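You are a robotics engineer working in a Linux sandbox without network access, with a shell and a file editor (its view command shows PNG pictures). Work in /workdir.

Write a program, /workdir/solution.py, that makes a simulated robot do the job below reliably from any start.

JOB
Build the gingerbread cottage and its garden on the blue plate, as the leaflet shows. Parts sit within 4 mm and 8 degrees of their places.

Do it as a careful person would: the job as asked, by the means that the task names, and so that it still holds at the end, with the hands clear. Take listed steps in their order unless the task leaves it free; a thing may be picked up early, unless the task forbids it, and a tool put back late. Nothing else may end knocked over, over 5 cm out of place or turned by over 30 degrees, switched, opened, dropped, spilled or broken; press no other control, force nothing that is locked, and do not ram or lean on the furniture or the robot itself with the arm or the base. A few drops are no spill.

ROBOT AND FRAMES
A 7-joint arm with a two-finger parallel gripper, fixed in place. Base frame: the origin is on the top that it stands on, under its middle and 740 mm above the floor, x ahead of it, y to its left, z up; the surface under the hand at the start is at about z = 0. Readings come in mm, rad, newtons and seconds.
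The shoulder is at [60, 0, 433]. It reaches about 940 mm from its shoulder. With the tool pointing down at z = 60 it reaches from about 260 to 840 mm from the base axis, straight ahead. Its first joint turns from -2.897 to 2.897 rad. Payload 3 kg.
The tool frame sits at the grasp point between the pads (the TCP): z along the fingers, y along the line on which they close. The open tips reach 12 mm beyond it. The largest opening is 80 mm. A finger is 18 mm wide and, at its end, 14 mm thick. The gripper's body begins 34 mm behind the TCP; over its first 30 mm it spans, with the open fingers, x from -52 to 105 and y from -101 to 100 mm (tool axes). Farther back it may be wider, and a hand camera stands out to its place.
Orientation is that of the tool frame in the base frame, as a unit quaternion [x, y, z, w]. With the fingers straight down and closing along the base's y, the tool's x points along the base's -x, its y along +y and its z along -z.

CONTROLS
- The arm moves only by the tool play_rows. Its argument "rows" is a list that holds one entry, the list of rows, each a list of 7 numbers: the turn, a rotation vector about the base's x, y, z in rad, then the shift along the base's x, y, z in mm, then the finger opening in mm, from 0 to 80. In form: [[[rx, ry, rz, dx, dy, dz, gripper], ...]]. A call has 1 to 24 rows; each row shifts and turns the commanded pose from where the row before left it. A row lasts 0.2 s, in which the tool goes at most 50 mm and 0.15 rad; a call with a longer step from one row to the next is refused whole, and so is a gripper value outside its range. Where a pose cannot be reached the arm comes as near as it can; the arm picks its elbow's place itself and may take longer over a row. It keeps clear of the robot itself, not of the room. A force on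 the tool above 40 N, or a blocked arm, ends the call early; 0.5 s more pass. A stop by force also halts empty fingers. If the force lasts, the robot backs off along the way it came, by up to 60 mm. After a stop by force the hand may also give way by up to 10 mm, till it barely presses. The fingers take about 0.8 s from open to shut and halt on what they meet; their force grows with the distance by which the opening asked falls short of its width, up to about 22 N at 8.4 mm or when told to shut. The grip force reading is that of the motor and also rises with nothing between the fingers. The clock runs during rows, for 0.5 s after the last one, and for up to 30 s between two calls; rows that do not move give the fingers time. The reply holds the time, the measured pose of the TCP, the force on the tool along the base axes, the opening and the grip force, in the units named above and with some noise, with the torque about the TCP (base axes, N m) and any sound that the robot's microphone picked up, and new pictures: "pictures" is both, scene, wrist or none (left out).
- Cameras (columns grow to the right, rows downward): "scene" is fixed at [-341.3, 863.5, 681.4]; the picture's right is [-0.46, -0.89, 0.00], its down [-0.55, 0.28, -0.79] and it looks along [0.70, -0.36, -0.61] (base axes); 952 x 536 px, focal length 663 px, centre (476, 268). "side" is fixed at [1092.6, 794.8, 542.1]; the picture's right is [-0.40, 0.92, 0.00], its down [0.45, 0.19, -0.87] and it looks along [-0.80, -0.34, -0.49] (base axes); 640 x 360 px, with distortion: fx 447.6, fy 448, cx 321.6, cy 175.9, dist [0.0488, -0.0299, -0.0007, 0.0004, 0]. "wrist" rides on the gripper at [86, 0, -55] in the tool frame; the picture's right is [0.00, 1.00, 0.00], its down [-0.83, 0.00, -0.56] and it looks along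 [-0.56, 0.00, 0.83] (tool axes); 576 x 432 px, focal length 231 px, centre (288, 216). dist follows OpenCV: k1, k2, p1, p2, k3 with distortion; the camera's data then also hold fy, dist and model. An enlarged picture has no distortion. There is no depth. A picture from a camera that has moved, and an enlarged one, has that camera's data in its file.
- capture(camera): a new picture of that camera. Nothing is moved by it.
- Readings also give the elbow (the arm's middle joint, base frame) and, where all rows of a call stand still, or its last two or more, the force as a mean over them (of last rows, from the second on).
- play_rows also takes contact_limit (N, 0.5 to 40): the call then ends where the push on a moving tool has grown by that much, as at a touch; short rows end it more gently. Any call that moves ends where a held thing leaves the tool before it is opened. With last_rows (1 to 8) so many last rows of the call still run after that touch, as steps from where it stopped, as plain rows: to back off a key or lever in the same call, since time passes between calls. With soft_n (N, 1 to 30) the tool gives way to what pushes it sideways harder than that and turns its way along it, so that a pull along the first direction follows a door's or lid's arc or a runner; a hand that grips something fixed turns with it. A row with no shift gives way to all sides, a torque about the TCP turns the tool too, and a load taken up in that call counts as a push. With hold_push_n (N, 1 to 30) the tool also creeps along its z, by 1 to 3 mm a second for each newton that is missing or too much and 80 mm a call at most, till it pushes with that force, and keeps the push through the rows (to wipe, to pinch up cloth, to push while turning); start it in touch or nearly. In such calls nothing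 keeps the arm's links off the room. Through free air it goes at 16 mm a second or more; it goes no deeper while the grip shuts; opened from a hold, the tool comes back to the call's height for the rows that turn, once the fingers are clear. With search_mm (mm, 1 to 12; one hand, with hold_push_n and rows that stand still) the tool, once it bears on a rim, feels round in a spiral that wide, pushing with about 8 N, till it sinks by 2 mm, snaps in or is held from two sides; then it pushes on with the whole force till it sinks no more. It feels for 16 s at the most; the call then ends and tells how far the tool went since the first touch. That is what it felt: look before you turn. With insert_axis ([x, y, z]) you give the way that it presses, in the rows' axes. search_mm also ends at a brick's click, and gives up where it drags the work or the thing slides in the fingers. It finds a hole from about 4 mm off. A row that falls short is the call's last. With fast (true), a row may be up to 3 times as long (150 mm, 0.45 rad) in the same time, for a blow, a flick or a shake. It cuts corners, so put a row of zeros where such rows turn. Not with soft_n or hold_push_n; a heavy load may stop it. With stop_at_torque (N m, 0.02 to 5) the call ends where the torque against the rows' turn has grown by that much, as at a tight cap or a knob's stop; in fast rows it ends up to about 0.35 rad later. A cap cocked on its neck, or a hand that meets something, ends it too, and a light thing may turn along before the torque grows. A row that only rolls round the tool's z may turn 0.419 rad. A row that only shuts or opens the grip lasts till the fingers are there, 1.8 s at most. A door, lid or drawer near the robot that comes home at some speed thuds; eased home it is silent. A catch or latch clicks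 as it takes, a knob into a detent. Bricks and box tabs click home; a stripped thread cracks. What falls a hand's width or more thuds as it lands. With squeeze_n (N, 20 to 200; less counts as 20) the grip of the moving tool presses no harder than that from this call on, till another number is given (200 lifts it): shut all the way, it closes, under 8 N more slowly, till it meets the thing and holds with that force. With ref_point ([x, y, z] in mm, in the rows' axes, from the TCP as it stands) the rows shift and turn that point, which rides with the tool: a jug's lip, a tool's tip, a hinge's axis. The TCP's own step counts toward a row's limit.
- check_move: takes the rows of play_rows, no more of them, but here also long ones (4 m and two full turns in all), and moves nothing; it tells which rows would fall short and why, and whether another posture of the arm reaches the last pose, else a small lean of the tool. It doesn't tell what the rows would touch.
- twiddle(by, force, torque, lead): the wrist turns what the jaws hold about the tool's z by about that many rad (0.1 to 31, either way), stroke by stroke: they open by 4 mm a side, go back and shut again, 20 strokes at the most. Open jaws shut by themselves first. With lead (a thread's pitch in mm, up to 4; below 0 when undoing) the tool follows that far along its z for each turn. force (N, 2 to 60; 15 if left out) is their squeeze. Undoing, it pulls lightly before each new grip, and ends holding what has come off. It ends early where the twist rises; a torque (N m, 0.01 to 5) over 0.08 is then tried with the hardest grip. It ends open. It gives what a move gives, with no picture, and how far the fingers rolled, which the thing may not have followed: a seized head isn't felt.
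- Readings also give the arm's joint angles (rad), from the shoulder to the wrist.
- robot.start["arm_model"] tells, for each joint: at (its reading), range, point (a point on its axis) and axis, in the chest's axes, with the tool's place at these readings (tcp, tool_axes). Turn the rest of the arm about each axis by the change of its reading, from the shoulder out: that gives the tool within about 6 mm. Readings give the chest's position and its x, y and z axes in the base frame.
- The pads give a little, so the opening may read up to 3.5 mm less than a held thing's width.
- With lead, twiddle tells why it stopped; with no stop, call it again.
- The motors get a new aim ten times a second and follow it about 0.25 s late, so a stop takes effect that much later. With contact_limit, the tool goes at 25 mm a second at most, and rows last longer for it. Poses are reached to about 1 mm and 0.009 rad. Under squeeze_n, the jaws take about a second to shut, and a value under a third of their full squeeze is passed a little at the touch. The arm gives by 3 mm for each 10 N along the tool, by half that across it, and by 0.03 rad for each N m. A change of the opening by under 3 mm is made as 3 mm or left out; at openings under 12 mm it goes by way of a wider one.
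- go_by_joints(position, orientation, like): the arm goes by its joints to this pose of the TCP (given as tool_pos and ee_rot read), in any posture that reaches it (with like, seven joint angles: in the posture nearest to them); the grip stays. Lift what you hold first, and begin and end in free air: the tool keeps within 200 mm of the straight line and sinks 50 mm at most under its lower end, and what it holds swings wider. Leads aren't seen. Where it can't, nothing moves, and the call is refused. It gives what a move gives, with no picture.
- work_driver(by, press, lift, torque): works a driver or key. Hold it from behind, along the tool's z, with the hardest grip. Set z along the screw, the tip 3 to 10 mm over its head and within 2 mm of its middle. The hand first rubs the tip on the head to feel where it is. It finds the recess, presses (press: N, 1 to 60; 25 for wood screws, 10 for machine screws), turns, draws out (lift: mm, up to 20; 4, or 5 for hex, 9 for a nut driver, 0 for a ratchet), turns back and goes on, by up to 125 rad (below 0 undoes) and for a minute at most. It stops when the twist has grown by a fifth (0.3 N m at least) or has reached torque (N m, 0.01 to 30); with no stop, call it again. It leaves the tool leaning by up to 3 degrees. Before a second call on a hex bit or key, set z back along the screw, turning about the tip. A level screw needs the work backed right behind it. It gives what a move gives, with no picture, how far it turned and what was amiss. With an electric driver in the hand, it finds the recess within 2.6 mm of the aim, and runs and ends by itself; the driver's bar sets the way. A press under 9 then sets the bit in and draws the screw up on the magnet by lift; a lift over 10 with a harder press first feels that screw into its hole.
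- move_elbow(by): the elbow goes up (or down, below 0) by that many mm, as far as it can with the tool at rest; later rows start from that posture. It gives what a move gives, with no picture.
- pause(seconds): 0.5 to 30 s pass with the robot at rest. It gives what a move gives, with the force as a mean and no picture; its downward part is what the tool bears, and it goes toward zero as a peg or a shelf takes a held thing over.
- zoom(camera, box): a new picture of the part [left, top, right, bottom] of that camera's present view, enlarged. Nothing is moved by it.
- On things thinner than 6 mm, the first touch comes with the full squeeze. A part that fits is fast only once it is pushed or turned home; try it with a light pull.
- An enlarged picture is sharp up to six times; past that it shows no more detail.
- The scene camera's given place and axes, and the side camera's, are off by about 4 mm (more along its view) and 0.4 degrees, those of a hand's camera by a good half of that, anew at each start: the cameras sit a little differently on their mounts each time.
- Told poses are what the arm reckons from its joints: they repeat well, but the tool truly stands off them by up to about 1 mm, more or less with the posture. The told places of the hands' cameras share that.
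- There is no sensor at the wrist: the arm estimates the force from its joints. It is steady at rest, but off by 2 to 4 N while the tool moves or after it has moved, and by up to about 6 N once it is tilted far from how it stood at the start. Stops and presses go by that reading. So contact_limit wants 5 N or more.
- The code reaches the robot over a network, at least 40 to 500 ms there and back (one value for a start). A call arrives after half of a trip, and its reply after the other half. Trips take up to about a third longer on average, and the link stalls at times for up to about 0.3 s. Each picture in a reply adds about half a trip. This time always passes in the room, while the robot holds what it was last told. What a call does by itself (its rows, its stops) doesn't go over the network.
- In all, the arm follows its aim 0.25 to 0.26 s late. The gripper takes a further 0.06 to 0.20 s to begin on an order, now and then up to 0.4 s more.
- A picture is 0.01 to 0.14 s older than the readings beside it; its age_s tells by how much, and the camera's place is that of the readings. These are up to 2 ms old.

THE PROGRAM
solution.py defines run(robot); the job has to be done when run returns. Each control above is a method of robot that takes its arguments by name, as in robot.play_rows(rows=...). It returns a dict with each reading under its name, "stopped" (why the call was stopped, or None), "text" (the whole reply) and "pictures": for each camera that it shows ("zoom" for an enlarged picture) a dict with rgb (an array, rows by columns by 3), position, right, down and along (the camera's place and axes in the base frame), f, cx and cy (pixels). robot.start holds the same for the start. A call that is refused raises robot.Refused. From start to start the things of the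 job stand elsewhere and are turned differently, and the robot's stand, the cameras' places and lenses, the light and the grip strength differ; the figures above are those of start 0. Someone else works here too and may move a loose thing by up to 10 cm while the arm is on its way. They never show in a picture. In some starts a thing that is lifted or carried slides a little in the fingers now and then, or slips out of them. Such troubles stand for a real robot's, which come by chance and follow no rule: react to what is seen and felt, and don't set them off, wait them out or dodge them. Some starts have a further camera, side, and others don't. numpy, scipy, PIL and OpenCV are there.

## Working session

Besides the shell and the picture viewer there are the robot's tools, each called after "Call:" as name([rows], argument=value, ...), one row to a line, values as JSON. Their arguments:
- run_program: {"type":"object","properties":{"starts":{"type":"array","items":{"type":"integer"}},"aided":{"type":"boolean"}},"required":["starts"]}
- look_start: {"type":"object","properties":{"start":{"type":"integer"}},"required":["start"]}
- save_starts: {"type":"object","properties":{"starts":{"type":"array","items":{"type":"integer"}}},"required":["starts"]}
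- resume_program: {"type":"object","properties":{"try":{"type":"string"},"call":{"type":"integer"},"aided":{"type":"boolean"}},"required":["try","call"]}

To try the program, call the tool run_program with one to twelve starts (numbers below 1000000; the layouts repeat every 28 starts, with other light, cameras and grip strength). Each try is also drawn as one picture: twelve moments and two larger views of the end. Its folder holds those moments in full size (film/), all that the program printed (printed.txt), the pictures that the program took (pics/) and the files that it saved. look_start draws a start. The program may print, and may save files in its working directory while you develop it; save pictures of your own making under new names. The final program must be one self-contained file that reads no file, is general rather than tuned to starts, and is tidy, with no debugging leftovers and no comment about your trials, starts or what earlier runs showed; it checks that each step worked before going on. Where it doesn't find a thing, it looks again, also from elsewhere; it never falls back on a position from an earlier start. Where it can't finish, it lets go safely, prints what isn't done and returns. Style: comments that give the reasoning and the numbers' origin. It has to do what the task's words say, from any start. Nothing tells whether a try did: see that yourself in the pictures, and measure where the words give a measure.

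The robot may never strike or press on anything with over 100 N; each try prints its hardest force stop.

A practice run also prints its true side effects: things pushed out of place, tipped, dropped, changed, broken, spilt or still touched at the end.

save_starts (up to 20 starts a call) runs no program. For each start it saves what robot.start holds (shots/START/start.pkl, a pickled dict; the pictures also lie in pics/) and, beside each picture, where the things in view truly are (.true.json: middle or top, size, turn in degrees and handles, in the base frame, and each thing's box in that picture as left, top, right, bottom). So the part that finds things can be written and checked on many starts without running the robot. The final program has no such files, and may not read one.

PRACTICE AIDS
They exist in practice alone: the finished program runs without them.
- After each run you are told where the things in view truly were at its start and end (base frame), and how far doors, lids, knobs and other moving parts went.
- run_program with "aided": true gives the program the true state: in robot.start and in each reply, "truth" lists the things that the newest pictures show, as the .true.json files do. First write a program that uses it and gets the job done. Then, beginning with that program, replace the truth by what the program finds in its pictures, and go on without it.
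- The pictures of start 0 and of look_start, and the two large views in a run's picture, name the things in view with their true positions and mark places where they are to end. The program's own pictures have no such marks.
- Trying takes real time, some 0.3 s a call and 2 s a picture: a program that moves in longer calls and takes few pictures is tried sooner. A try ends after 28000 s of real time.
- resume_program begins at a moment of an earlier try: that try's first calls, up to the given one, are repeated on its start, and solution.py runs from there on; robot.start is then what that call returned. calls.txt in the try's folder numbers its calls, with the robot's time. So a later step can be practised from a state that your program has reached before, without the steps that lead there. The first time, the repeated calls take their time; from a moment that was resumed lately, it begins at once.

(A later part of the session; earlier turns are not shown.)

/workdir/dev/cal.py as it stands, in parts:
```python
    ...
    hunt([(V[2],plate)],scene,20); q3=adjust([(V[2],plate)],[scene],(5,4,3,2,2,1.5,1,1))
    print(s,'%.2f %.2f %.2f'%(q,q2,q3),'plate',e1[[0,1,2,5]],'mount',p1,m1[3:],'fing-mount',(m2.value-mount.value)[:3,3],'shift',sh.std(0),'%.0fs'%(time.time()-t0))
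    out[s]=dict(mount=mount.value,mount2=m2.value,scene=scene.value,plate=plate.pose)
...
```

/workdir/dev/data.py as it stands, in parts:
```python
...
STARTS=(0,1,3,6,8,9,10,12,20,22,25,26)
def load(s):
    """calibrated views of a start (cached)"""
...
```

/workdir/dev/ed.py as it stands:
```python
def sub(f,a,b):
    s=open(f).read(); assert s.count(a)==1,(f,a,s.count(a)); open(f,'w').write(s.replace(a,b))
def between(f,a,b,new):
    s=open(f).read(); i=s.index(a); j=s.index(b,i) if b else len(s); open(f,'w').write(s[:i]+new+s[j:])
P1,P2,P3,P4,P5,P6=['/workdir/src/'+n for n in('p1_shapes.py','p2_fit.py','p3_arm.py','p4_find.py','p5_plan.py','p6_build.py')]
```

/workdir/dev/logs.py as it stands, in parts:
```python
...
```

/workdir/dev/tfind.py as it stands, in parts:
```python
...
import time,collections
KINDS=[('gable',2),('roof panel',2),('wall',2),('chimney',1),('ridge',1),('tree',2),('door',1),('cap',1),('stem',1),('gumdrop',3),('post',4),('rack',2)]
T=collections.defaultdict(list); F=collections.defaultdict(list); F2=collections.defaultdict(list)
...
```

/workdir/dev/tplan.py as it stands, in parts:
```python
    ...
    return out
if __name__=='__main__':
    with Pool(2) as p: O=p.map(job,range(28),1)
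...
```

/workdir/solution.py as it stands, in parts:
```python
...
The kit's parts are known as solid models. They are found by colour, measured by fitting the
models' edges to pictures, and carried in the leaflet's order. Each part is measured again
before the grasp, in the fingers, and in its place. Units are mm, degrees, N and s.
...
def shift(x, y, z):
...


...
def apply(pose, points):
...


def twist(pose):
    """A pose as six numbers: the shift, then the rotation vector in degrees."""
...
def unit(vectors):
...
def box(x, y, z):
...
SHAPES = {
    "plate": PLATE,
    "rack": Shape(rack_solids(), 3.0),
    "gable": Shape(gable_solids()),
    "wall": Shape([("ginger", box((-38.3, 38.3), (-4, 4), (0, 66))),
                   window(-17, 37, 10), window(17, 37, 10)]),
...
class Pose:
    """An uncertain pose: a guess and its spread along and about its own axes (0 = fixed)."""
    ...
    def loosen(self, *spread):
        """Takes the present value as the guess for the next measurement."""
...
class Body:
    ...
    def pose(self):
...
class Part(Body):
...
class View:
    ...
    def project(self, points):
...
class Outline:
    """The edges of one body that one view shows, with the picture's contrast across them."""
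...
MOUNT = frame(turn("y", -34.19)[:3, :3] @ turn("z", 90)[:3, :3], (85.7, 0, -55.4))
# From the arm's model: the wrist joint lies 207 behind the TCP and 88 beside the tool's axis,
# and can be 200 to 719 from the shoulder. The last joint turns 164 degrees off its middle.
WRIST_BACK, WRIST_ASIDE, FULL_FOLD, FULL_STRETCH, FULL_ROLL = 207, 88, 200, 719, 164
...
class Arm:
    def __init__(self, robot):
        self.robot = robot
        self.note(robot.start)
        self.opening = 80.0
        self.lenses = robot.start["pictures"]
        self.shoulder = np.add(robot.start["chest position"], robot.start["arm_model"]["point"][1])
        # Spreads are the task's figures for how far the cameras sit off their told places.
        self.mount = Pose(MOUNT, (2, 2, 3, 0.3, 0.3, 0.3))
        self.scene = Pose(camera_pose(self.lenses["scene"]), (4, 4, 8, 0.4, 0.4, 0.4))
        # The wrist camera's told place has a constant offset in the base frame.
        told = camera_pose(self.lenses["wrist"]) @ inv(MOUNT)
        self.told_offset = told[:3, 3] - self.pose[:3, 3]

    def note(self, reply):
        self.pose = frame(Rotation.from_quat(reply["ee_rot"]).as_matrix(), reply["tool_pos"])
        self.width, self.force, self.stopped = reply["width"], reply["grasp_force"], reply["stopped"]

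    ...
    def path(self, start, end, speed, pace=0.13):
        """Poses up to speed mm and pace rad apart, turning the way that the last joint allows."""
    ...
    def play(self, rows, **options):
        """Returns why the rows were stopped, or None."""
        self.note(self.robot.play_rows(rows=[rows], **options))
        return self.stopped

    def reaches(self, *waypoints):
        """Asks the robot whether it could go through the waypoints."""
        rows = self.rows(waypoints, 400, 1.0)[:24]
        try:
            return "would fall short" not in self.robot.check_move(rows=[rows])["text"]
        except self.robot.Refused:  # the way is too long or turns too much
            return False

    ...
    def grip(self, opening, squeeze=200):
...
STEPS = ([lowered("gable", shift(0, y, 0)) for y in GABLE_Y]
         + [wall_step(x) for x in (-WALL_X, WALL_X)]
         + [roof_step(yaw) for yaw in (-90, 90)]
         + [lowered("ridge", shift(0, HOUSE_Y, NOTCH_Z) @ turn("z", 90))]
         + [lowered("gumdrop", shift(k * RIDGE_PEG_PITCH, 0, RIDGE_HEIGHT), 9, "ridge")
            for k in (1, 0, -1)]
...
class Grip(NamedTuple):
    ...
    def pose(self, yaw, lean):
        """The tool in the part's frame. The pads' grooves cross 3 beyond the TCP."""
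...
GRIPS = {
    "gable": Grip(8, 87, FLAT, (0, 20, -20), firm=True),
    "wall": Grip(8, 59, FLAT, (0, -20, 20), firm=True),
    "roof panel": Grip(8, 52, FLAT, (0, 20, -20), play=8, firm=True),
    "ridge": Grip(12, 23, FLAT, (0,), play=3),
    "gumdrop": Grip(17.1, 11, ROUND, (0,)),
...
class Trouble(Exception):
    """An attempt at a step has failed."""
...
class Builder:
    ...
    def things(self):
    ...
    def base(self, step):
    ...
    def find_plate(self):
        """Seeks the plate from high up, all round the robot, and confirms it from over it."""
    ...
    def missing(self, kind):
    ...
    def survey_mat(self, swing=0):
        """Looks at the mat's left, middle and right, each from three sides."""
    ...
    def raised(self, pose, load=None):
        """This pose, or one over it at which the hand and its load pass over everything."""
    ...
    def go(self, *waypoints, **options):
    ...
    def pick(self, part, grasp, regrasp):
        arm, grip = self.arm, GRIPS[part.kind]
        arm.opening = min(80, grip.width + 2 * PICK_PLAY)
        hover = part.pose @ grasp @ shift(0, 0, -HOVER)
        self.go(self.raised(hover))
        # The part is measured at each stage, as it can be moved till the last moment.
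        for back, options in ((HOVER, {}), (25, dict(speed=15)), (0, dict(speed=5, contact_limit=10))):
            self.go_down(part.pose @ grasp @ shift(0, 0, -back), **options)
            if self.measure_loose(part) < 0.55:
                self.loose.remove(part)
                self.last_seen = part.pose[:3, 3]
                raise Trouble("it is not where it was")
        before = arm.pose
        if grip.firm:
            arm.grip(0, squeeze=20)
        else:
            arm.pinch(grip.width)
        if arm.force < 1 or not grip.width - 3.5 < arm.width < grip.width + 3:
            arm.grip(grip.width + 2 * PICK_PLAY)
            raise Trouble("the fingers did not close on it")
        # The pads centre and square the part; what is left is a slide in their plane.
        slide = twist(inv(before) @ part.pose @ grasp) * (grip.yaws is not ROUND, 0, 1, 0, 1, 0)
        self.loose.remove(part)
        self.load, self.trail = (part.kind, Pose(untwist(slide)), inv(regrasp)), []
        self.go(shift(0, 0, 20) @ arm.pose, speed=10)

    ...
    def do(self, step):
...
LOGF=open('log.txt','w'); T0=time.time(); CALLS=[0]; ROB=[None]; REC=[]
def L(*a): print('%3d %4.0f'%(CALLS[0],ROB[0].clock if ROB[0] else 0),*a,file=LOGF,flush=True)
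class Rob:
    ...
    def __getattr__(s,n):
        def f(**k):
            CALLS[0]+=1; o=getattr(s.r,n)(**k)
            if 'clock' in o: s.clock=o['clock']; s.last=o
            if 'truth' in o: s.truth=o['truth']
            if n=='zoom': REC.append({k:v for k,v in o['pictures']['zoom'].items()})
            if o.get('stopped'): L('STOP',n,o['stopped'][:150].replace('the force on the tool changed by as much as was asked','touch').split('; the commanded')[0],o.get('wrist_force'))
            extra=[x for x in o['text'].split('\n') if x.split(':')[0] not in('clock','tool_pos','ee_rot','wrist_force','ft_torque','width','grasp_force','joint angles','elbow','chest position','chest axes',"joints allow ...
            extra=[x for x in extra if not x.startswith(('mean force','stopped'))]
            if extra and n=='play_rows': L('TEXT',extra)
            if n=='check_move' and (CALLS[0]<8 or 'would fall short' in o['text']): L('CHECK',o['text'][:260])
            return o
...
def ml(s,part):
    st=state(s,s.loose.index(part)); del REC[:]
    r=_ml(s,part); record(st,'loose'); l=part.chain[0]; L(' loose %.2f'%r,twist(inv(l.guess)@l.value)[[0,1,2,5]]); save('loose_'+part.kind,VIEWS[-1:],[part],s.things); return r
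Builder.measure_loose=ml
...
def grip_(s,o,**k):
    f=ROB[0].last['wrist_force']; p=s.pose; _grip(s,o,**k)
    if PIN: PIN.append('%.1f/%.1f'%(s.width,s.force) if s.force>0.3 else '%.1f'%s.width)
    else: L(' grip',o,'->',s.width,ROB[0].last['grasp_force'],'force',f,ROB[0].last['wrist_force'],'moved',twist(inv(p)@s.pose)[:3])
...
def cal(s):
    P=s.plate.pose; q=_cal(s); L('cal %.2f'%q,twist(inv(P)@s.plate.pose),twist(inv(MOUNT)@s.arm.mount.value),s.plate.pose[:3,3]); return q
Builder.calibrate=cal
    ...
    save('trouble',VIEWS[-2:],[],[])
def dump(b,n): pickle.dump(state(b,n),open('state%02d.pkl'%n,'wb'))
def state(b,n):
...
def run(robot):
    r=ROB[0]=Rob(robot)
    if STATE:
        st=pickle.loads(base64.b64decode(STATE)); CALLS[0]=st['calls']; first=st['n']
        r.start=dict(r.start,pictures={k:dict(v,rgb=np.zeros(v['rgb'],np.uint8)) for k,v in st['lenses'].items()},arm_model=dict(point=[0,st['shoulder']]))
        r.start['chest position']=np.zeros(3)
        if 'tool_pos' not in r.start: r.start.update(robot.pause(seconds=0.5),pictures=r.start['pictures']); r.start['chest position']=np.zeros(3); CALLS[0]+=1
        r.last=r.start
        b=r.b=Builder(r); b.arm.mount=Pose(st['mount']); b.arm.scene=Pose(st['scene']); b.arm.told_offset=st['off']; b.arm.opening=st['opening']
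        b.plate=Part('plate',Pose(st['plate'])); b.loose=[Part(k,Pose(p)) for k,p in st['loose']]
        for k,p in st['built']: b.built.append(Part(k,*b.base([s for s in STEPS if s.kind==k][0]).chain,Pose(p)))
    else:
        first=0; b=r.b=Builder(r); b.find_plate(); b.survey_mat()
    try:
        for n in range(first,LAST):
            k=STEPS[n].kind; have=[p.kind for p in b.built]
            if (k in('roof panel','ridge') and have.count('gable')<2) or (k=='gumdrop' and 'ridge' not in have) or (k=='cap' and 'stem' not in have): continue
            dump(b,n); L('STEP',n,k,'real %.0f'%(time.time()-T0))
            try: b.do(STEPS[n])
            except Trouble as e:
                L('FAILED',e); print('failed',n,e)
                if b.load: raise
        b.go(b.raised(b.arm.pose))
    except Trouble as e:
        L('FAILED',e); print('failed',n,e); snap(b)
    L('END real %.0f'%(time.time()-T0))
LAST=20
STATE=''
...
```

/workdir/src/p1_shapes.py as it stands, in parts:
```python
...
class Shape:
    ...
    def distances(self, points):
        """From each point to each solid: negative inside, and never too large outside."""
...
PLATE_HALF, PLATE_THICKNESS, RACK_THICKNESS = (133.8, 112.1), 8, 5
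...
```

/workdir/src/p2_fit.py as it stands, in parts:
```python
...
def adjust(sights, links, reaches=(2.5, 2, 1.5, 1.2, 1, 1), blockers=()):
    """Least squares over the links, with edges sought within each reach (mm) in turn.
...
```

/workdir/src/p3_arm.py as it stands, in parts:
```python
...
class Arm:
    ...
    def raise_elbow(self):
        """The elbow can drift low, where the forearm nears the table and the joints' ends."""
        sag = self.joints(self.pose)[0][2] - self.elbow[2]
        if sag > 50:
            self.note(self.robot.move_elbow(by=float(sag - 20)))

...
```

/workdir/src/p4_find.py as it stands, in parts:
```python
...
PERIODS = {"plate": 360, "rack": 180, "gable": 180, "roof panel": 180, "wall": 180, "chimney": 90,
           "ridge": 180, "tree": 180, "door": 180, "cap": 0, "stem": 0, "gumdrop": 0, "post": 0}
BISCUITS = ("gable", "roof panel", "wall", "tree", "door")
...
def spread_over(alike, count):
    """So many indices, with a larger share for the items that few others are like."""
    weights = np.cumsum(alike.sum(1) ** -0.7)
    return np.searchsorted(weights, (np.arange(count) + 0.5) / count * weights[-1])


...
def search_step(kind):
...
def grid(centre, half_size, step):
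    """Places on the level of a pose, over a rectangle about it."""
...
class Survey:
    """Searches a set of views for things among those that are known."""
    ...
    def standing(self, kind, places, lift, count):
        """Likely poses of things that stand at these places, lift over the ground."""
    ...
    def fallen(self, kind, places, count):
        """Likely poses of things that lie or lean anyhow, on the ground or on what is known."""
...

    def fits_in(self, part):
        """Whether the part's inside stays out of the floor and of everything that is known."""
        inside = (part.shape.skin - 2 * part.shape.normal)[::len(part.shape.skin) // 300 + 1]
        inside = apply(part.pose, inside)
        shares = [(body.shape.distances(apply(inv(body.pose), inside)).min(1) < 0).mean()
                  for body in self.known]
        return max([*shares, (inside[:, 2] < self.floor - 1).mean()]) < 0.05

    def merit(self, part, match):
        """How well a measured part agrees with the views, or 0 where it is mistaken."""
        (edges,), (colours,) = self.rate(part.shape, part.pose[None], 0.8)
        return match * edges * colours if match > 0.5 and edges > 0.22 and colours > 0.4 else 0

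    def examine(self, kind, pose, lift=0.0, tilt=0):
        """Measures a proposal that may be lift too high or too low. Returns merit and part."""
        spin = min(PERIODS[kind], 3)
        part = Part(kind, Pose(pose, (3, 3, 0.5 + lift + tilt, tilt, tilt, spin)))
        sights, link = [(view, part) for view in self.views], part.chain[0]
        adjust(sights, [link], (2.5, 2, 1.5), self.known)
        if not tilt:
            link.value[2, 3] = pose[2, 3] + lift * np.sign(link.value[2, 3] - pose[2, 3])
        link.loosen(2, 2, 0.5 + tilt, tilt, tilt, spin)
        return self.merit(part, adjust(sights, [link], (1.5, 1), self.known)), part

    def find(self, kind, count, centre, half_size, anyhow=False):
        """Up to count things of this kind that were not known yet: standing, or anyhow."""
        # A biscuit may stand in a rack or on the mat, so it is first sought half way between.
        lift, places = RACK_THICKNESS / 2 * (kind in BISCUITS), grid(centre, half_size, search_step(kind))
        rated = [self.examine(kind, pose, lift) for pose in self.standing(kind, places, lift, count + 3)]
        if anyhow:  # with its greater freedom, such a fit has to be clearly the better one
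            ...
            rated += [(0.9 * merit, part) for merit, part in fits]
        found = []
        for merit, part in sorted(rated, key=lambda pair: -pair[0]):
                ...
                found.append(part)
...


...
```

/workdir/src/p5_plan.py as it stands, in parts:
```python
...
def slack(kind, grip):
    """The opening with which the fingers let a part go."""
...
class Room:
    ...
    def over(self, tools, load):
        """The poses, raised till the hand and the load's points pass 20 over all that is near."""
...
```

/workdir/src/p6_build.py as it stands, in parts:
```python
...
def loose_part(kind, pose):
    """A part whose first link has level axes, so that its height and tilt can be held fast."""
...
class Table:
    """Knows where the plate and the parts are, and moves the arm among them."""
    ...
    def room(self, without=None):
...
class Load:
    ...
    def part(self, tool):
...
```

```bash
cd /workdir && cat > dev/harness.py <<'EOF'

# ======================= development harness (not part of the final program) =================
import pickle,base64,time,traceback,os,sys
np.set_printoptions(suppress=True,linewidth=220,precision=1)
LOGF=open('log.txt','w'); T0=time.time(); CALLS=[0]; ROB=[None]; REC=[]
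def L(*a): print('%3d %4.0f'%(CALLS[0],ROB[0].clock if ROB[0] else 0),*a,file=LOGF,flush=True)
class Rob:
    def __init__(s,r): s.r=r; s.start=r.start; s.Refused=r.Refused; s.clock=r.start['clock']; s.last=r.start; s.truth=r.start.get('truth'); s.b=None; s.truths=[]
    def __getattr__(s,n):
        def f(**k):
            CALLS[0]+=1; o=getattr(s.r,n)(**k)
            if 'clock' in o: s.clock=o['clock']; s.last=o
            if 'truth' in o and n=='zoom': s.truth=o['truth']; s.truths=s.truths[-2:]+[o['truth']]
            if n=='zoom': REC.append({k:v for k,v in o['pictures']['zoom'].items()})
            if o.get('stopped'): L('STOP',n,o['stopped'][:150].replace('the force on the tool changed by as much as was asked','touch').split('; the commanded')[0],o.get('wrist_force'),o.get('tool_pos'),o.get('width'),o.get('grasp_force'))
            extra=[x for x in o['text'].split('\n') if x.split(':')[0] not in('clock','tool_pos','ee_rot','wrist_force','ft_torque','width','grasp_force','joint angles','elbow','chest position','chest axes',"joints allow a turn about the tool's z of",'truth')]
            extra=[x[:200] for x in extra if not x.startswith(('mean force','stopped'))]
            if extra and n=='play_rows': L('TEXT',extra)
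            if n=='move_elbow': L('ELBOW',k)
            if n=='check_move' and 'would fall short' in o['text']: L('CHECK',o['text'][:160])
            return o
        return f
def err(part,n=3):
    """true middle minus the estimate"""
    c=apply(part.pose,part.shape.middle); T=[t for tr in ROB[0].truths[-n:] if tr for t in (tr['things'] if isinstance(tr,dict) else tr) if part.kind in t['name']]
    if not T: return ''
    t=min(T,key=lambda t:norm(t['centre']-c)); e=t['centre']-c
    return 'ERR%s %s tilt %s/%.0f'%('!' if norm(e)>3 else '',e.round(),t['tilt'],np.degrees(np.arccos(min(1,part.pose[2,2]))))
def overlay(v,bodies,blockers):
    im=v.rgb[...,::-1].clip(0,255).astype(np.uint8).copy()
    for b in bodies:
        o=Outline(v,b,blockers)
        if len(o.chosen):
            for p in v.project(apply(b.pose,b.shape.edge[o.chosen]))[0]: cv2.circle(im,(int(p[0]),int(p[1])),1,(0,255,0),-1)
    return cv2.resize(im,(int(im.shape[1]*432/im.shape[0]),432),interpolation=cv2.INTER_AREA)
VIEWS=[]
_look=Arm.look
def look(s,*a,**k):
    v=_look(s,*a,**k); VIEWS.append(v); del VIEWS[:-4]; return v
Arm.look=look
def save(tag,views,bodies,blockers): cv2.imwrite('v%04d_%s.jpg'%(CALLS[0],tag.replace(' ','')),np.hstack([overlay(v,bodies,blockers) for v in views]),[1,85])
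def record(st,tag,**k): pickle.dump(dict(st=st,tag=tag,truths=ROB[0].truths,pics=[dict(p,rgb=cv2.imencode('.jpg',p['rgb'],[1,97])[1]) for p in REC],**k),open('m%04d.pkl'%CALLS[0],'wb'))
_ml=Builder.measure_loose
def ml(s,part):
    st=state(s,s.loose.index(part)); del REC[:]; p=part.chain[0].value
    r=_ml(s,part); record(st,'loose'); l=part.chain[0]; L(' loose %.2f'%r,twist(inv(p)@l.value)[[0,1,2,5]],err(part,1)); save('loose_'+part.kind,VIEWS[-1:],[part],s.things); return r
Builder.measure_loose=ml
_ms=Builder.measure_site
def ms(s,goal,part=None):
    st=state(s,0); del REC[:]
    r=_ms(s,goal,part); record(st,'built' if part else 'held',goal=(goal.kind,goal.seat,goal.base)); pl=s.plate.chain[0]; b=part or s.load.part(VIEWS[-2].tool); l=b.chain[-1] if part else s.load.slide
    L(' built' if part else ' held ','%.2f %.2f'%(s.site_match,r),'plate',twist(inv(pl.guess)@pl.value)[[0,1,2,5]],'sl',twist(VIEWS[-1].slack.value)[:2],'part',twist(inv(goal.seat)@l.value) if part else twist(l.value),err(b))
    save(('built_' if part else 'held_')+goal.kind,VIEWS[-2:],[b,s.plate],s.things+[b]); return r
Builder.measure_site=ms
_grip=Arm.grip
PIN=[]
def grip_(s,o,**k):
    f=ROB[0].last['wrist_force']; p=s.pose; _grip(s,o,**k)
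    if PIN: PIN.append('%.1f/%.1f'%(s.width,s.force) if s.force>0.3 else '%.1f'%s.width)
    else: L(' grip',o,'->',s.width,ROB[0].last['grasp_force'],'force',f,ROB[0].last['wrist_force'],'moved',twist(inv(p)@s.pose)[:3])
Arm.grip=grip_
_pinch=Arm.pinch
def pinch_(s,w):
    PIN.append(' pinch'); _pinch(s,w); L(PIN[0],len(PIN)-1,*PIN[1:][-4:]); del PIN[:]
Arm.pinch=pinch_
_move=Arm.move
def move_(s,*w,**k):
    r=_move(s,*w,**k); w=w[-1]; e=twist(inv(w)@s.pose)
    if ('contact_limit' in k and k['speed']<4) or norm(e[:3])>2: L(' move',k,'err',(s.pose-w)[:3,3],e[3:],'w',s.width,s.force)
    return r
Arm.move=move_
_seek=Table.seek
def seek(s,views,centre,half,anyhow):
    st=state(s,0); old=s.things; t=time.time(); _seek(s,views,centre,half,anyhow); new=[p for p in s.things if p not in old]
    L(' seek',len(new),'missing',[k for k in GRIPS if s.missing(k)],'%.0fs'%(time.time()-t),*([(p.kind,(inv(s.plate.pose)@p.pose)[:3,3].round().tolist(),err(p)) for p in new] if len(new)<5 else []))
    ims=[overlay(v,s.things[2:],s.things) for v in views]; ims=[cv2.resize(i,(448,336),interpolation=cv2.INTER_AREA) for i in ims]; ims+=[ims[0]*0]*(-len(ims)%3)
    cv2.imwrite('v%04d_seek.jpg'%CALLS[0],np.vstack([np.hstack(ims[i:i+3]) for i in range(0,len(ims),3)]),[1,85])
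    pickle.dump(dict(st=st,truths=ROB[0].truths,centre=centre,half=half,anyhow=anyhow,views=[dict(rgb=cv2.imencode('.jpg',v.rgb.round().astype(np.uint8),[1,97])[1],f=v.f,c=v.centre,tool=v.tool.value,cam='wrist' if v.tool in v.camera else 'scene',width=s.arm.width) for v in views]),open('s%04d.pkl'%CALLS[0],'wb'))
Table.seek=seek
_rev=Table.review
def rev(s,views):
    old=s.things; _rev(s,views); L(' review dropped',[p.kind for p in old if p not in s.things])
Table.review=rev
_cal=Table.calibrate
def cal(s):
    P=s.plate.pose; q=_cal(s); L('cal %.2f'%q,twist(inv(P)@s.plate.pose),twist(inv(MOUNT)@s.arm.mount.value),s.plate.pose[:3,3]); return q
Table.calibrate=cal
def rep(s,step,trouble): L('TROUBLE',step.kind,str(trouble)[:60],(inv(s.plate.pose)@s.arm.pose)[:3,3]); print('T',STEPS.index(step),str(trouble)[:28],end='; '); snap(s)
Builder.report=rep
_ch=Builder.choose
def ch(s,step):
    t=time.time(); r=part,grip,grasp,goal,route=_ch(s,step)
    L(' plan g%d'%[g is grip for g in GRIPS[part.kind]].index(True),'seat' if goal is step else ('REST',twist(goal.seat).round().tolist()),'%.1fs'%(time.time()-t)); return r
Builder.choose=ch
_carry=Builder.carry
def carry(s,end):
    n=len(s.built)
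    if DROPS.get(n):
        frac,up=DROPS[n].pop(0); arm=s.arm; P=s.room().over([arm.pose]+arm.path(arm.pose,end,20),apply(inv(s.load.grasp),SHAPES[s.load.kind].edge)); P=P[:max(1,int(frac*len(P)))]
        s.go(*P,shift(0,0,up)@P[-1],speed=25); o=arm.opening; L('FORCED DROP',(inv(s.plate.pose)@s.load.part(Pose(arm.pose)).pose)[:3,3])
        arm.opening=min(80,s.load.grip.width+5); d=unit(end[:3,3]-arm.pose[:3,3])*(1,1,0)*15; arm.play([[0,0,0,*map(float,d),arm.opening]]*3); arm.play([[0.]*6+[arm.opening]]*3); arm.force=0
        raise Trouble('forced drop')
    _carry(s,end)
Builder.carry=carry
def snap(b):
    for c in('wrist','scene'): b.arm.look(c,apply(b.arm.pose,box((-80,80),(-80,80),(-20,150))))
    save('trouble',VIEWS[-2:],[],[])
def dump(b,n): pickle.dump(state(b,n),open('state%02d.pkl'%n,'wb'))
def state(b,n):
    return dict(pose=b.arm.pose,elbow=b.arm.elbow,width=b.arm.width,load=b.load and (b.load.kind,tuple(b.load.grip),b.load.slide.value,b.load.slide.guess),n=n,calls=CALLS[0],mount=b.arm.mount.value,scene=b.arm.scene.value,off=b.arm.told_offset,opening=b.arm.opening,lenses={k:dict(v,rgb=v['rgb'].shape) for k,v in b.arm.lenses.items()},shoulder=b.arm.shoulder,
        plate=b.plate.pose,plate0=b.plate.chain[0].guess,loose=[(p.kind,p.pose) for p in b.loose],built=[(STEPS.index(s),p.chain[-1].value) for s,p in b.built.items()])
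def run(robot):
    r=ROB[0]=Rob(robot)
    if STATE:
        st=pickle.loads(base64.b64decode(STATE)); CALLS[0]=st['calls']; first=st['n']
        r.start=dict(r.start,pictures={k:dict(v,rgb=np.zeros(v['rgb'],np.uint8)) for k,v in st['lenses'].items()},arm_model=dict(point=[0,st['shoulder']]))
        r.start['chest position']=np.zeros(3)
        if 'tool_pos' not in r.start: r.start.update(robot.pause(seconds=0.5),pictures=r.start['pictures']); r.start['chest position']=np.zeros(3); CALLS[0]+=1
        r.last=r.start
        b=r.b=Builder(r); b.arm.mount=Pose(st['mount']); b.arm.scene=Pose(st['scene'],(4,4,8,.4,.4,.4)); b.arm.told_offset=st['off']; b.arm.opening=st['opening']
        b.plate.chain[0].value=st['plate0']; b.plate.chain[0].loosen(1,1,.5,.05,.05,.3); b.loose=[loose_part(k,p) for k,p in st['loose']]
        for k,p in st['built']: b.built[STEPS[k]]=Part(STEPS[k].kind,*b.base(STEPS[k]).chain,Pose(p))
    else:
        first=0; b=r.b=Builder(r); b.find_plate(); b.survey_mat()
    n=0
    try:
        for n in range(first,LAST):
            k=STEPS[n].kind; have=[p.kind for p in b.built.values()]
            if (k in('roof panel','ridge') and have.count('gable')<2) or (k=='gumdrop' and 'ridge' not in have) or (k=='cap' and 'stem' not in have): continue
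            dump(b,n); L('STEP',n,k,'real %.0f'%(time.time()-T0))
            try: b.do(STEPS[n])
            except Trouble as e:
                L('FAILED',e); print('FAILED',n,str(e)[:30],end='; ')
                if b.load: raise
        b.go(b.raised(b.arm.pose))
    except Trouble as e:
        L('FAILED',e); print('FAILED',n,e); snap(b)
    except Exception: L('CRASH',traceback.format_exc()); print('CRASH',n)
    L('END real %.0f'%(time.time()-T0),'built',len(b.built)); print('built',len(b.built))
EOF
cat > mk.py <<'EOF'
import sys,glob,base64,pickle
# mk.py [last] [state file or -] [drops dict]
last=int(sys.argv[1]) if len(sys.argv)>1 else 20
st=open(sys.argv[2],'rb').read() if len(sys.argv)>2 and sys.argv[2]!='-' else b''
s=''.join(open(f).read() for f in sorted(glob.glob('/workdir/src/p[1-9]*.py')))+open('/workdir/dev/harness.py').read()
open('/workdir/solution.py','w').write(s+'LAST=%d\nSTATE=%r\nDROPS=%s\n'%(last,base64.b64encode(st).decode(),sys.argv[3] if len(sys.argv)>3 else '{}'))
if st: print('call',pickle.loads(st)['calls'])
EOF
cat dev/tfind.py | head -40
```

```text
from data import *
import time,collections
KINDS=[('gable',2),('roof panel',2),('wall',2),('chimney',1),('ridge',1),('tree',2),('door',1),('cap',1),('stem',1),('gumdrop',3),('post',4),('rack',2)]
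T=collections.defaultdict(list); F=collections.defaultdict(list); F2=collections.defaultdict(list)
for s in map(int,sys.argv[1:]):
    V,plate,parts=load(s); P=plate.pose; plate.kind='plate'; t0=time.time()
    parts+=[Part('rack',Pose(P@shift(x,20,-8))) for x in(-235,235)]
    views=[v for v in V if v.tag in('survey','scsurvey','high')]
    S=Survey(views,P[2,3]-8,[plate])
    for kind,n in KINDS:
        got=set()
        R=S.find(kind,n,P,(470,250)); R.sort(key=lambda r:-r[1]*r[2])
        for m,e,c,p in R:
            d,q=min((norm((p.pose-q.pose)[:2,3]),id(q)) for q in parts if q.kind==kind)
            if d<3 and q not in got: got.add(q); T[kind].append((m,e,c,d,p.pose[2,3]-P[2,3])); S.add(p)
            elif S.fits_in(p): F[kind].append((m,e,c))
        if len(got)<n: print('missed',s,kind,[(np.round((inv(P)@r[3].chain[0].guess)[:3,3]).tolist(),round(heading((inv(P)@r[3].pose)[:,0])),round(float(r[0]),2)) for r in R])
    print(s,'%.0fs'%(time.time()-t0),end=' ')
    for kind,n in KINDS[:0]: F2[kind]+=[r[:3] for r in S.find(kind,1,P,(470,250))]
for k,n in KINDS:
    t=np.array(T[k]); o=''
    for f in(F[k],):
        f=np.array(f).reshape(-1,3); o+=' | false '+str(f[np.argsort(-f[:,0]*f[:,2])[:2]].ravel())
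    print('\n%-10s true min'%k,t.min(0)[:3],'min m*c %.2f'%(t[:,0]*t[:,2]).min(),'d %.1f z %.1f'%(t[:,3].max(),t[:,4].mean()),o,end='')
```

```bash
cd /workdir/dev && cat > tfind.py <<'EOF'
from data import *
import time
from multiprocessing import Pool
KINDS=[('gable',2),('roof panel',2),('wall',2),('chimney',1),('ridge',1),('tree',2),('door',1),('cap',1),('stem',1),('gumdrop',3),('post',4),('rack',2)]
def job(s):
    V,plate,parts=load(s); P=plate.pose; plate.kind='plate'; t0=time.time(); out=[]
    parts+=[Part('rack',Pose(P@shift(x,20,-8))) for x in(-235,235)]
    S=Survey([v for v in V if v.tag in('survey','scsurvey','high')],P[2,3]-8,[plate])
    for kind,n in KINDS:
        R=S.find(kind,n,P,(470,250),ANY and kind!='rack'); d=[min((norm((p.pose-q.pose)[:3,3])) for q in parts if q.kind==kind) for p in R]
        if len(R)<n or max(d)>3: out.append((kind,np.round(d,1).tolist(),[round(p.pose[2,2],2) for p in R]))
    return s,'%.0fs'%(time.time()-t0),out
ANY=int(sys.argv[1])
if __name__=='__main__':
    with Pool(2) as p:
        for r in p.imap(job,list(map(int,sys.argv[2:])) or STARTS): print(*r,flush=True)
EOF
OMP_NUM_THREADS=1 python3 tfind.py 0; OMP_NUM_THREADS=1 python3 tfind.py 1 0 1
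```

```text
0 22s []
1 22s []
3 20s []
6 20s []
8 19s []
9 21s []
10 19s []
12 19s []
20 19s [('roof panel', [1.0, 5.7], [np.float64(1.0), np.float64(1.0)])]
22 19s []
25 21s [('roof panel', [3.5, 3.7], [np.float64(1.0), np.float64(1.0)]), ('tree', [0.6, 3.4], [np.float64(1.0), np.float64(1.0)]), ('door', [3.8], [np.float64(1.0)]), ('rack', [1.9], [np.float64(1.0)])]
26 19s [('wall', [0.4, 5.3], [np.float64(1.0), np.float64(1.0)])]
0 89s [('ridge', [20.6], [np.float64(-1.0)])]
1 85s [('ridge', [20.5], [np.float64(-1.0)])]<string>:757: RuntimeWarning: divide by zero encountered in power
<string>:757: RuntimeWarning: divide by zero encountered in power
```

```bash
cd /workdir/dev && python3 - <<'EOF'
from ed import *
sub(P4,"np.cumsum(alike.sum(1) ** -0.7)","np.cumsum(alike.sum(1).clip(1) ** -0.7)")
between(P4,"    def fits_in(","    def merit(",'''    def fits_in(self, part):
        """Whether the part stays out of the floor and of everything that is known."""
        inside = (part.shape.skin - 2 * part.shape.normal)[::len(part.shape.skin) // 300 + 1]
        return (apply(part.pose, part.shape.corners)[:, 2].min() > self.floor - 3
                and all((body.shape.distances(apply(inv(body.pose) @ part.pose, inside)).min(1)
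                         < 0).mean() < 0.05 for body in self.known))

''')
between(P4,"    def examine(","        found = []",'''    def examine(self, kind, pose, tilt=0):
        """Measures a proposal, which may also tilt by some degrees. Returns merit and part."""
        part = Part(kind, Pose(pose, (3, 3, 0.5 + tilt, tilt, tilt, min(PERIODS[kind], 3))))
        sights = [(view, part) for view in self.views]
        match = adjust(sights, part.chain, (2.5, 2, 1.5, 1.2, 1), self.known)
        return self.merit(part, match), part

    def find(self, kind, count, centre, half_size, anyhow=False):
        """Up to count things of this kind that were not known yet: standing, or anyhow."""
        # A biscuit may stand in a rack or on the mat, so it is first sought half way between.
        lift = RACK_THICKNESS / 2 * (kind in BISCUITS)
        places = grid(centre, half_size, search_step(kind))
        rated = [self.examine(kind, shift(0, 0, z) @ pose)
                 for pose in self.standing(kind, places, lift, count + 3) for z in {-lift, lift}]
        if anyhow:  # with its greater freedom, such a fit has to be clearly the better one
            fits = [self.examine(kind, pose, 4) for pose in self.fallen(kind, places, count + 5)]
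            rated += [(0.9 * merit, part) for merit, part in fits]
''')
EOF
OMP_NUM_THREADS=1 python3 tfind.py 0; cd ..; python3 mk.py
```

```text
0 21s []
1 21s []
3 19s []
6 20s []
8 19s []
9 21s []
10 18s []
12 19s []
20 20s []
22 19s []
25 20s [('rack', [1.9, 50.7], [np.float64(1.0), np.float64(1.0)])]
26 19s []
```

Call:
run_program(starts=[1,3,6,25], aided=true)

```text
start 1: the program ran to its end; ended at 554 s after 547 calls; force stops 0; side effects: none; picture: runs/031_start1/film.png
truly, at the start (base frame, mm): cottage plate middle [277.0, 450.0, 28.0], turned -179.0 degrees; gingerbread gable middle [512.0, 409.0, 67.0], turned -179.0 degrees; gingerbread gable middle [513.0, 359.0, 67.0], turned -179.0 degrees; gingerbread wall middle [510.0, 509.0, 46.0], turned -179.0 degrees; gingerbread wall middle [511.0, 459.0, 46.0], turned -179.0 degrees; gingerbread roof panel middle [42.0, 400.0, 42.0], turned -179.0 degrees; gingerbread roof panel middle [43.0, 350.0, 42.0], turned -179.0 degrees; wafer ridge middle [273.0, 610.0, 23.0], turned -89.0 degrees; orange gumdrop middle [104.0, 581.0, 17.0], turned -179.0 degrees; orange gumdrop middle [49.0, 580.0, 17.0], turned -179.0 degrees; orange gumdrop middle [-6.0, 579.0, 17.0], turned -179.0 degrees; biscuit door middle [41.0, 500.0, 39.0], turned -179.0 degrees; biscuit tree middle [76.0, 451.0, 53.0], turned -179.0 degrees; biscuit tree middle [8.0, 449.0, 53.0], turned -179.0 degrees; fudge chimney middle [-82.0, 358.0, 71.0], turned -179.0 degrees; peppermint post middle [614.0, 591.0, 28.0], turned -179.0 degrees
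truly, at the end (base frame, mm): cottage plate middle [277.0, 449.0, 28.0], turned -179.0 degrees; gingerbread gable middle [277.0, 476.0, 70.0], turned -179.0 degrees; gingerbread gable middle [276.0, 331.0, 28.0], turned 178.0 degrees; gingerbread wall middle [-77.0, 527.0, 41.0], turned 48.0 degrees; gingerbread wall middle [321.0, 434.0, 49.0], turned 91.0 degrees; gingerbread roof panel middle [42.0, 400.0, 42.0], turned -179.0 degrees; gingerbread roof panel middle [43.0, 350.0, 42.0], turned -179.0 degrees; wafer ridge middle [273.0, 610.0, 23.0], turned -89.0 degrees; orange gumdrop middle [104.0, 581.0, 17.0], turned -179.0 degrees; orange gumdrop middle [49.0, 580.0, 17.0], turned -179.0 degrees; orange gumdrop middle [-6.0, 579.0, 17.0], turned -179.0 degrees; biscuit door middle [41.0, 500.0, 39.0], turned -179.0 degrees; biscuit tree middle [76.0, 451.0, 53.0], turned -179.0 degrees; biscuit tree middle [8.0, 449.0, 53.0], turned -179.0 degrees; fudge chimney middle [-82.0, 358.0, 71.0], turned -179.0 degrees; peppermint post middle [614.0, 591.0, 28.0], turned -179.0 degrees
T 3 it did not go in; T 3 it did not go in; T 3 stopped in row 4: the force ; T 3 it is not where it was put; T 3 it did not go in; T 3 it did not go in; T 3 stopped in row 4: the force ; T 3 the arm fell short; FAILED 3 the arm fell short; T 4 the arm fell short; FAILED 4 the arm fell short; T 5 the arm fell short; FAILED 5 the arm fell short; T 6 the arm fell short; FAILED 6 the arm fell short; T 10 the arm fell short; FAILED 10 the arm fell short; T 11 none can be reached; FAILED 11 the arm fell short; T 12 the arm fell short; FAILED 12 the arm fell short; T 13 none can be reached; FAILED 13 the arm fell short; T 14 the arm fell short; FAILED 14 the arm fell short; T 15 the arm fell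 short; FAILED 15 the arm fell short; T 16 the arm fell short; FAILED 16 the arm fell short; T 17 the arm fell short; FAILED 17 the arm fell short; T 18 none can be reached; FAILED 18 the arm fell short; FAILED 19 the arm fell short
built 3

start 3: the program ran to its end; ended at 1177 s after 1518 calls; force stops 0; side effects: none; picture: runs/031_start3/film.png
truly, at the start (base frame, mm): cottage plate middle [349.0, 449.0, 28.0], turned 180.0 degrees; gingerbread gable middle [583.0, 403.0, 67.0], turned 180.0 degrees; gingerbread gable middle [583.0, 353.0, 67.0], turned 180.0 degrees; gingerbread wall middle [584.0, 503.0, 46.0], turned 180.0 degrees; gingerbread wall middle [584.0, 453.0, 46.0], turned 180.0 degrees; gingerbread roof panel middle [113.0, 405.0, 42.0], turned 180.0 degrees; gingerbread roof panel middle [113.0, 355.0, 42.0], turned 180.0 degrees; wafer ridge middle [349.0, 609.0, 23.0], turned -90.0 degrees; orange gumdrop middle [179.0, 585.0, 17.0], turned 180.0 degrees; orange gumdrop middle [124.0, 585.0, 17.0], turned 180.0 degrees; orange gumdrop middle [69.0, 585.0, 17.0], turned 180.0 degrees; biscuit door middle [114.0, 505.0, 39.0], turned 180.0 degrees; biscuit tree middle [148.0, 455.0, 53.0], turned 180.0 degrees; biscuit tree middle [80.0, 455.0, 53.0], turned 180.0 degrees; fudge chimney middle [-12.0, 366.0, 71.0], turned 180.0 degrees; peppermint post middle [689.0, 582.0, 28.0], turned 180.0 degrees
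truly, at the end (base frame, mm): cottage plate middle [349.0, 449.0, 28.0], turned 180.0 degrees; gingerbread gable middle [349.0, 477.0, 70.0], turned 180.0 degrees; gingerbread gable middle [348.0, 390.0, 70.0], turned 180.0 degrees; gingerbread wall middle [304.0, 432.0, 49.0], turned -90.0 degrees; gingerbread wall middle [393.0, 432.0, 49.0], turned 90.0 degrees; gingerbread roof panel middle [113.0, 405.0, 42.0], turned 180.0 degrees; gingerbread roof panel middle [389.0, 433.0, 103.0], turned 90.0 degrees; wafer ridge middle [411.0, 587.0, 23.0], turned -89.0 degrees; orange gumdrop middle [179.0, 585.0, 17.0], turned 180.0 degrees; orange gumdrop middle [124.0, 585.0, 17.0], turned 180.0 degrees; orange gumdrop middle [69.0, 585.0, 17.0], turned 180.0 degrees; biscuit door middle [349.0, 491.0, 42.0], turned 180.0 degrees; biscuit tree middle [449.0, 408.0, 56.0], turned -180.0 degrees; biscuit tree middle [249.0, 400.0, 56.0], turned 179.0 degrees; fudge chimney middle [318.0, 357.0, 79.0], turned 180.0 degrees; peppermint post middle [275.0, 543.0, 36.0], turned 155.0 degrees
T 5 none can be reached; T 5 none can be reached; T 5 none can be reached; T 5 none can be reached; T 5 none can be reached; T 5 none can be reached; T 5 none can be reached; T 5 none can be reached; FAILED 5 gave up; T 6 it is not where it was; T 6 none can be reached; T 6 none can be reached; T 6 none can be reached; T 6 none can be reached; T 6 none can be reached; T 6 none can be reached; T 6 none can be reached; FAILED 6 gave up; T 13 stopped in row 5: the held t; built 15

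start 6: the program ran to its end; ended at 1096 s after 767 calls; force stops 0; side effects: ginger tree0 is still touched; picture: runs/031_start6/film.png
truly, at the start (base frame, mm): cottage plate middle [422.0, 347.0, 28.0], turned -179.0 degrees; gingerbread gable middle [657.0, 304.0, 67.0], turned -179.0 degrees; gingerbread gable middle [658.0, 254.0, 67.0], turned -179.0 degrees; gingerbread wall middle [656.0, 404.0, 46.0], turned -179.0 degrees; gingerbread wall middle [657.0, 354.0, 46.0], turned -179.0 degrees; gingerbread roof panel middle [187.0, 299.0, 42.0], turned -179.0 degrees; gingerbread roof panel middle [188.0, 249.0, 42.0], turned -179.0 degrees; wafer ridge middle [420.0, 507.0, 23.0], turned -89.0 degrees; orange gumdrop middle [250.0, 480.0, 17.0], turned -179.0 degrees; orange gumdrop middle [195.0, 479.0, 17.0], turned -179.0 degrees; orange gumdrop middle [140.0, 479.0, 17.0], turned -179.0 degrees; biscuit door middle [186.0, 399.0, 39.0], turned -179.0 degrees; biscuit tree middle [221.0, 350.0, 53.0], turned -179.0 degrees; biscuit tree middle [153.0, 349.0, 53.0], turned -179.0 degrees; fudge chimney middle [63.0, 258.0, 71.0], turned -179.0 degrees; peppermint post middle [760.0, 485.0, 28.0], turned -179.0 degrees
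truly, at the end (base frame, mm): cottage plate middle [422.0, 346.0, 28.0], turned -179.0 degrees; gingerbread gable middle [421.0, 374.0, 70.0], turned -179.0 degrees; gingerbread gable middle [422.0, 278.0, 70.0], turned -179.0 degrees; gingerbread wall middle [378.0, 329.0, 49.0], turned -89.0 degrees; gingerbread wall middle [466.0, 331.0, 49.0], turned -89.0 degrees; gingerbread roof panel middle [381.0, 330.0, 103.0], turned 91.0 degrees; gingerbread roof panel middle [462.0, 330.0, 103.0], turned 90.0 degrees; wafer ridge middle [421.0, 348.0, 74.0], turned -179.0 degrees; orange gumdrop middle [250.0, 480.0, 17.0], turned -179.0 degrees; orange gumdrop middle [195.0, 479.0, 17.0], turned -179.0 degrees; orange gumdrop middle [140.0, 479.0, 17.0], turned -179.0 degrees; biscuit door middle [422.0, 387.0, 42.0], turned -179.0 degrees; biscuit tree middle [522.0, 308.0, 112.0], turned -179.0 degrees; biscuit tree middle [322.0, 296.0, 56.0], turned -179.0 degrees; fudge chimney middle [392.0, 254.0, 79.0], turned -179.0 degrees; peppermint post middle [760.0, 485.0, 28.0], turned -179.0 degrees
T 3 it did not go in; T 6 it is not where it was put; T 6 none was found; T 6 none was found; T 6 none was found; T 6 none was found; T 6 none was found; T 6 none was found; T 6 none was found; FAILED 6 gave up; T 13 it did not go in; T 13 it did not go in; T 13 it did not go in; T 13 there is no room for it; FAILED 13 there is no room for it; FAILED 13 there is no room for it
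built 6

start 25: the program ran to its end; ended at 1299 s after 896 calls; force stops 0; side effects: ginger drop2 on the floor; ginger ridge broken; ginger stalk is still touched; picture: runs/031_start25/film.png
truly, at the start (base frame, mm): cottage plate middle [574.0, 78.0, 28.0], turned 135.0 degrees; gingerbread gable middle [707.0, -121.0, 67.0], turned 135.0 degrees; gingerbread gable middle [672.0, -156.0, 67.0], turned 135.0 degrees; gingerbread wall middle [778.0, -50.0, 46.0], turned 135.0 degrees; gingerbread wall middle [743.0, -85.0, 46.0], turned 135.0 degrees; gingerbread roof panel middle [376.0, 213.0, 42.0], turned 135.0 degrees; gingerbread roof panel middle [341.0, 178.0, 42.0], turned 135.0 degrees; wafer ridge middle [688.0, 191.0, 23.0], turned -135.0 degrees; orange gumdrop middle [550.0, 294.0, 17.0], turned 135.0 degrees; orange gumdrop middle [511.0, 333.0, 17.0], turned 135.0 degrees; orange gumdrop middle [473.0, 372.0, 17.0], turned 135.0 degrees; biscuit door middle [447.0, 283.0, 39.0], turned 135.0 degrees; biscuit tree middle [436.0, 224.0, 53.0], turned 135.0 degrees; biscuit tree middle [388.0, 272.0, 53.0], turned 135.0 degrees; fudge chimney middle [260.0, 274.0, 71.0], turned 135.0 degrees; peppermint post middle [909.0, -68.0, 28.0], turned 135.0 degrees
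truly, at the end (base frame, mm): cottage plate middle [573.0, 78.0, 28.0], turned 135.0 degrees; gingerbread gable middle [533.0, 141.0, 79.0], turned 154.0 degrees; gingerbread gable middle [531.0, 36.0, 70.0], turned 136.0 degrees; gingerbread wall middle [529.0, 97.0, 49.0], turned -135.0 degrees; gingerbread wall middle [593.0, 36.0, 49.0], turned 45.0 degrees; gingerbread roof panel middle [530.0, 164.0, 45.0], turned -26.0 degrees; gingerbread roof panel middle [674.0, 12.0, 26.0], turned 49.0 degrees; wafer ridge middle [-565.0, 15486.0, -60725.0], turned 135.0 degrees; orange gumdrop middle [568.0, 51.0, 25.0], turned -118.0 degrees; orange gumdrop middle [952.0, -2414.0, 179.0], turned -176.0 degrees; orange gumdrop middle [824.0, 244.0, -731.0], turned 126.0 degrees; biscuit door middle [631.0, 136.0, 20.0], turned 135.0 degrees; biscuit tree middle [611.0, -24.0, 56.0], turned 135.0 degrees; biscuit tree middle [467.0, 114.0, 56.0], turned 135.0 degrees; fudge chimney middle [487.0, 35.0, 79.0], turned 135.0 degrees; peppermint post middle [586.0, 197.0, 36.0], turned 49.0 degrees
T 9 it is not where it was; T 11 it is not where it was put; T 11 none can be reached; T 11 none can be reached; T 11 none can be reached; T 11 none can be reached; T 11 none can be reached; T 11 none can be reached; T 11 none can be reached; FAILED 11 gave up; T 16 the arm fell short; T 16 stopped in row 3: the arm wa; T 16 the arm fell short; T 16 the arm fell short; T 16 stopped in row 8: the arm wa; T 17 stopped in row 7: the force ; T 17 stopped in row 5: the force ; T 17 stopped in row 5: the force ; T 18 stopped in row 5: the force ; T 18 stopped in row 4: the force ; T 18 stopped in row 4: the force ; T 18 there is no room for it; FAILED 18 there is no room for it; FAILED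 18 there is no room for it
built 16
```

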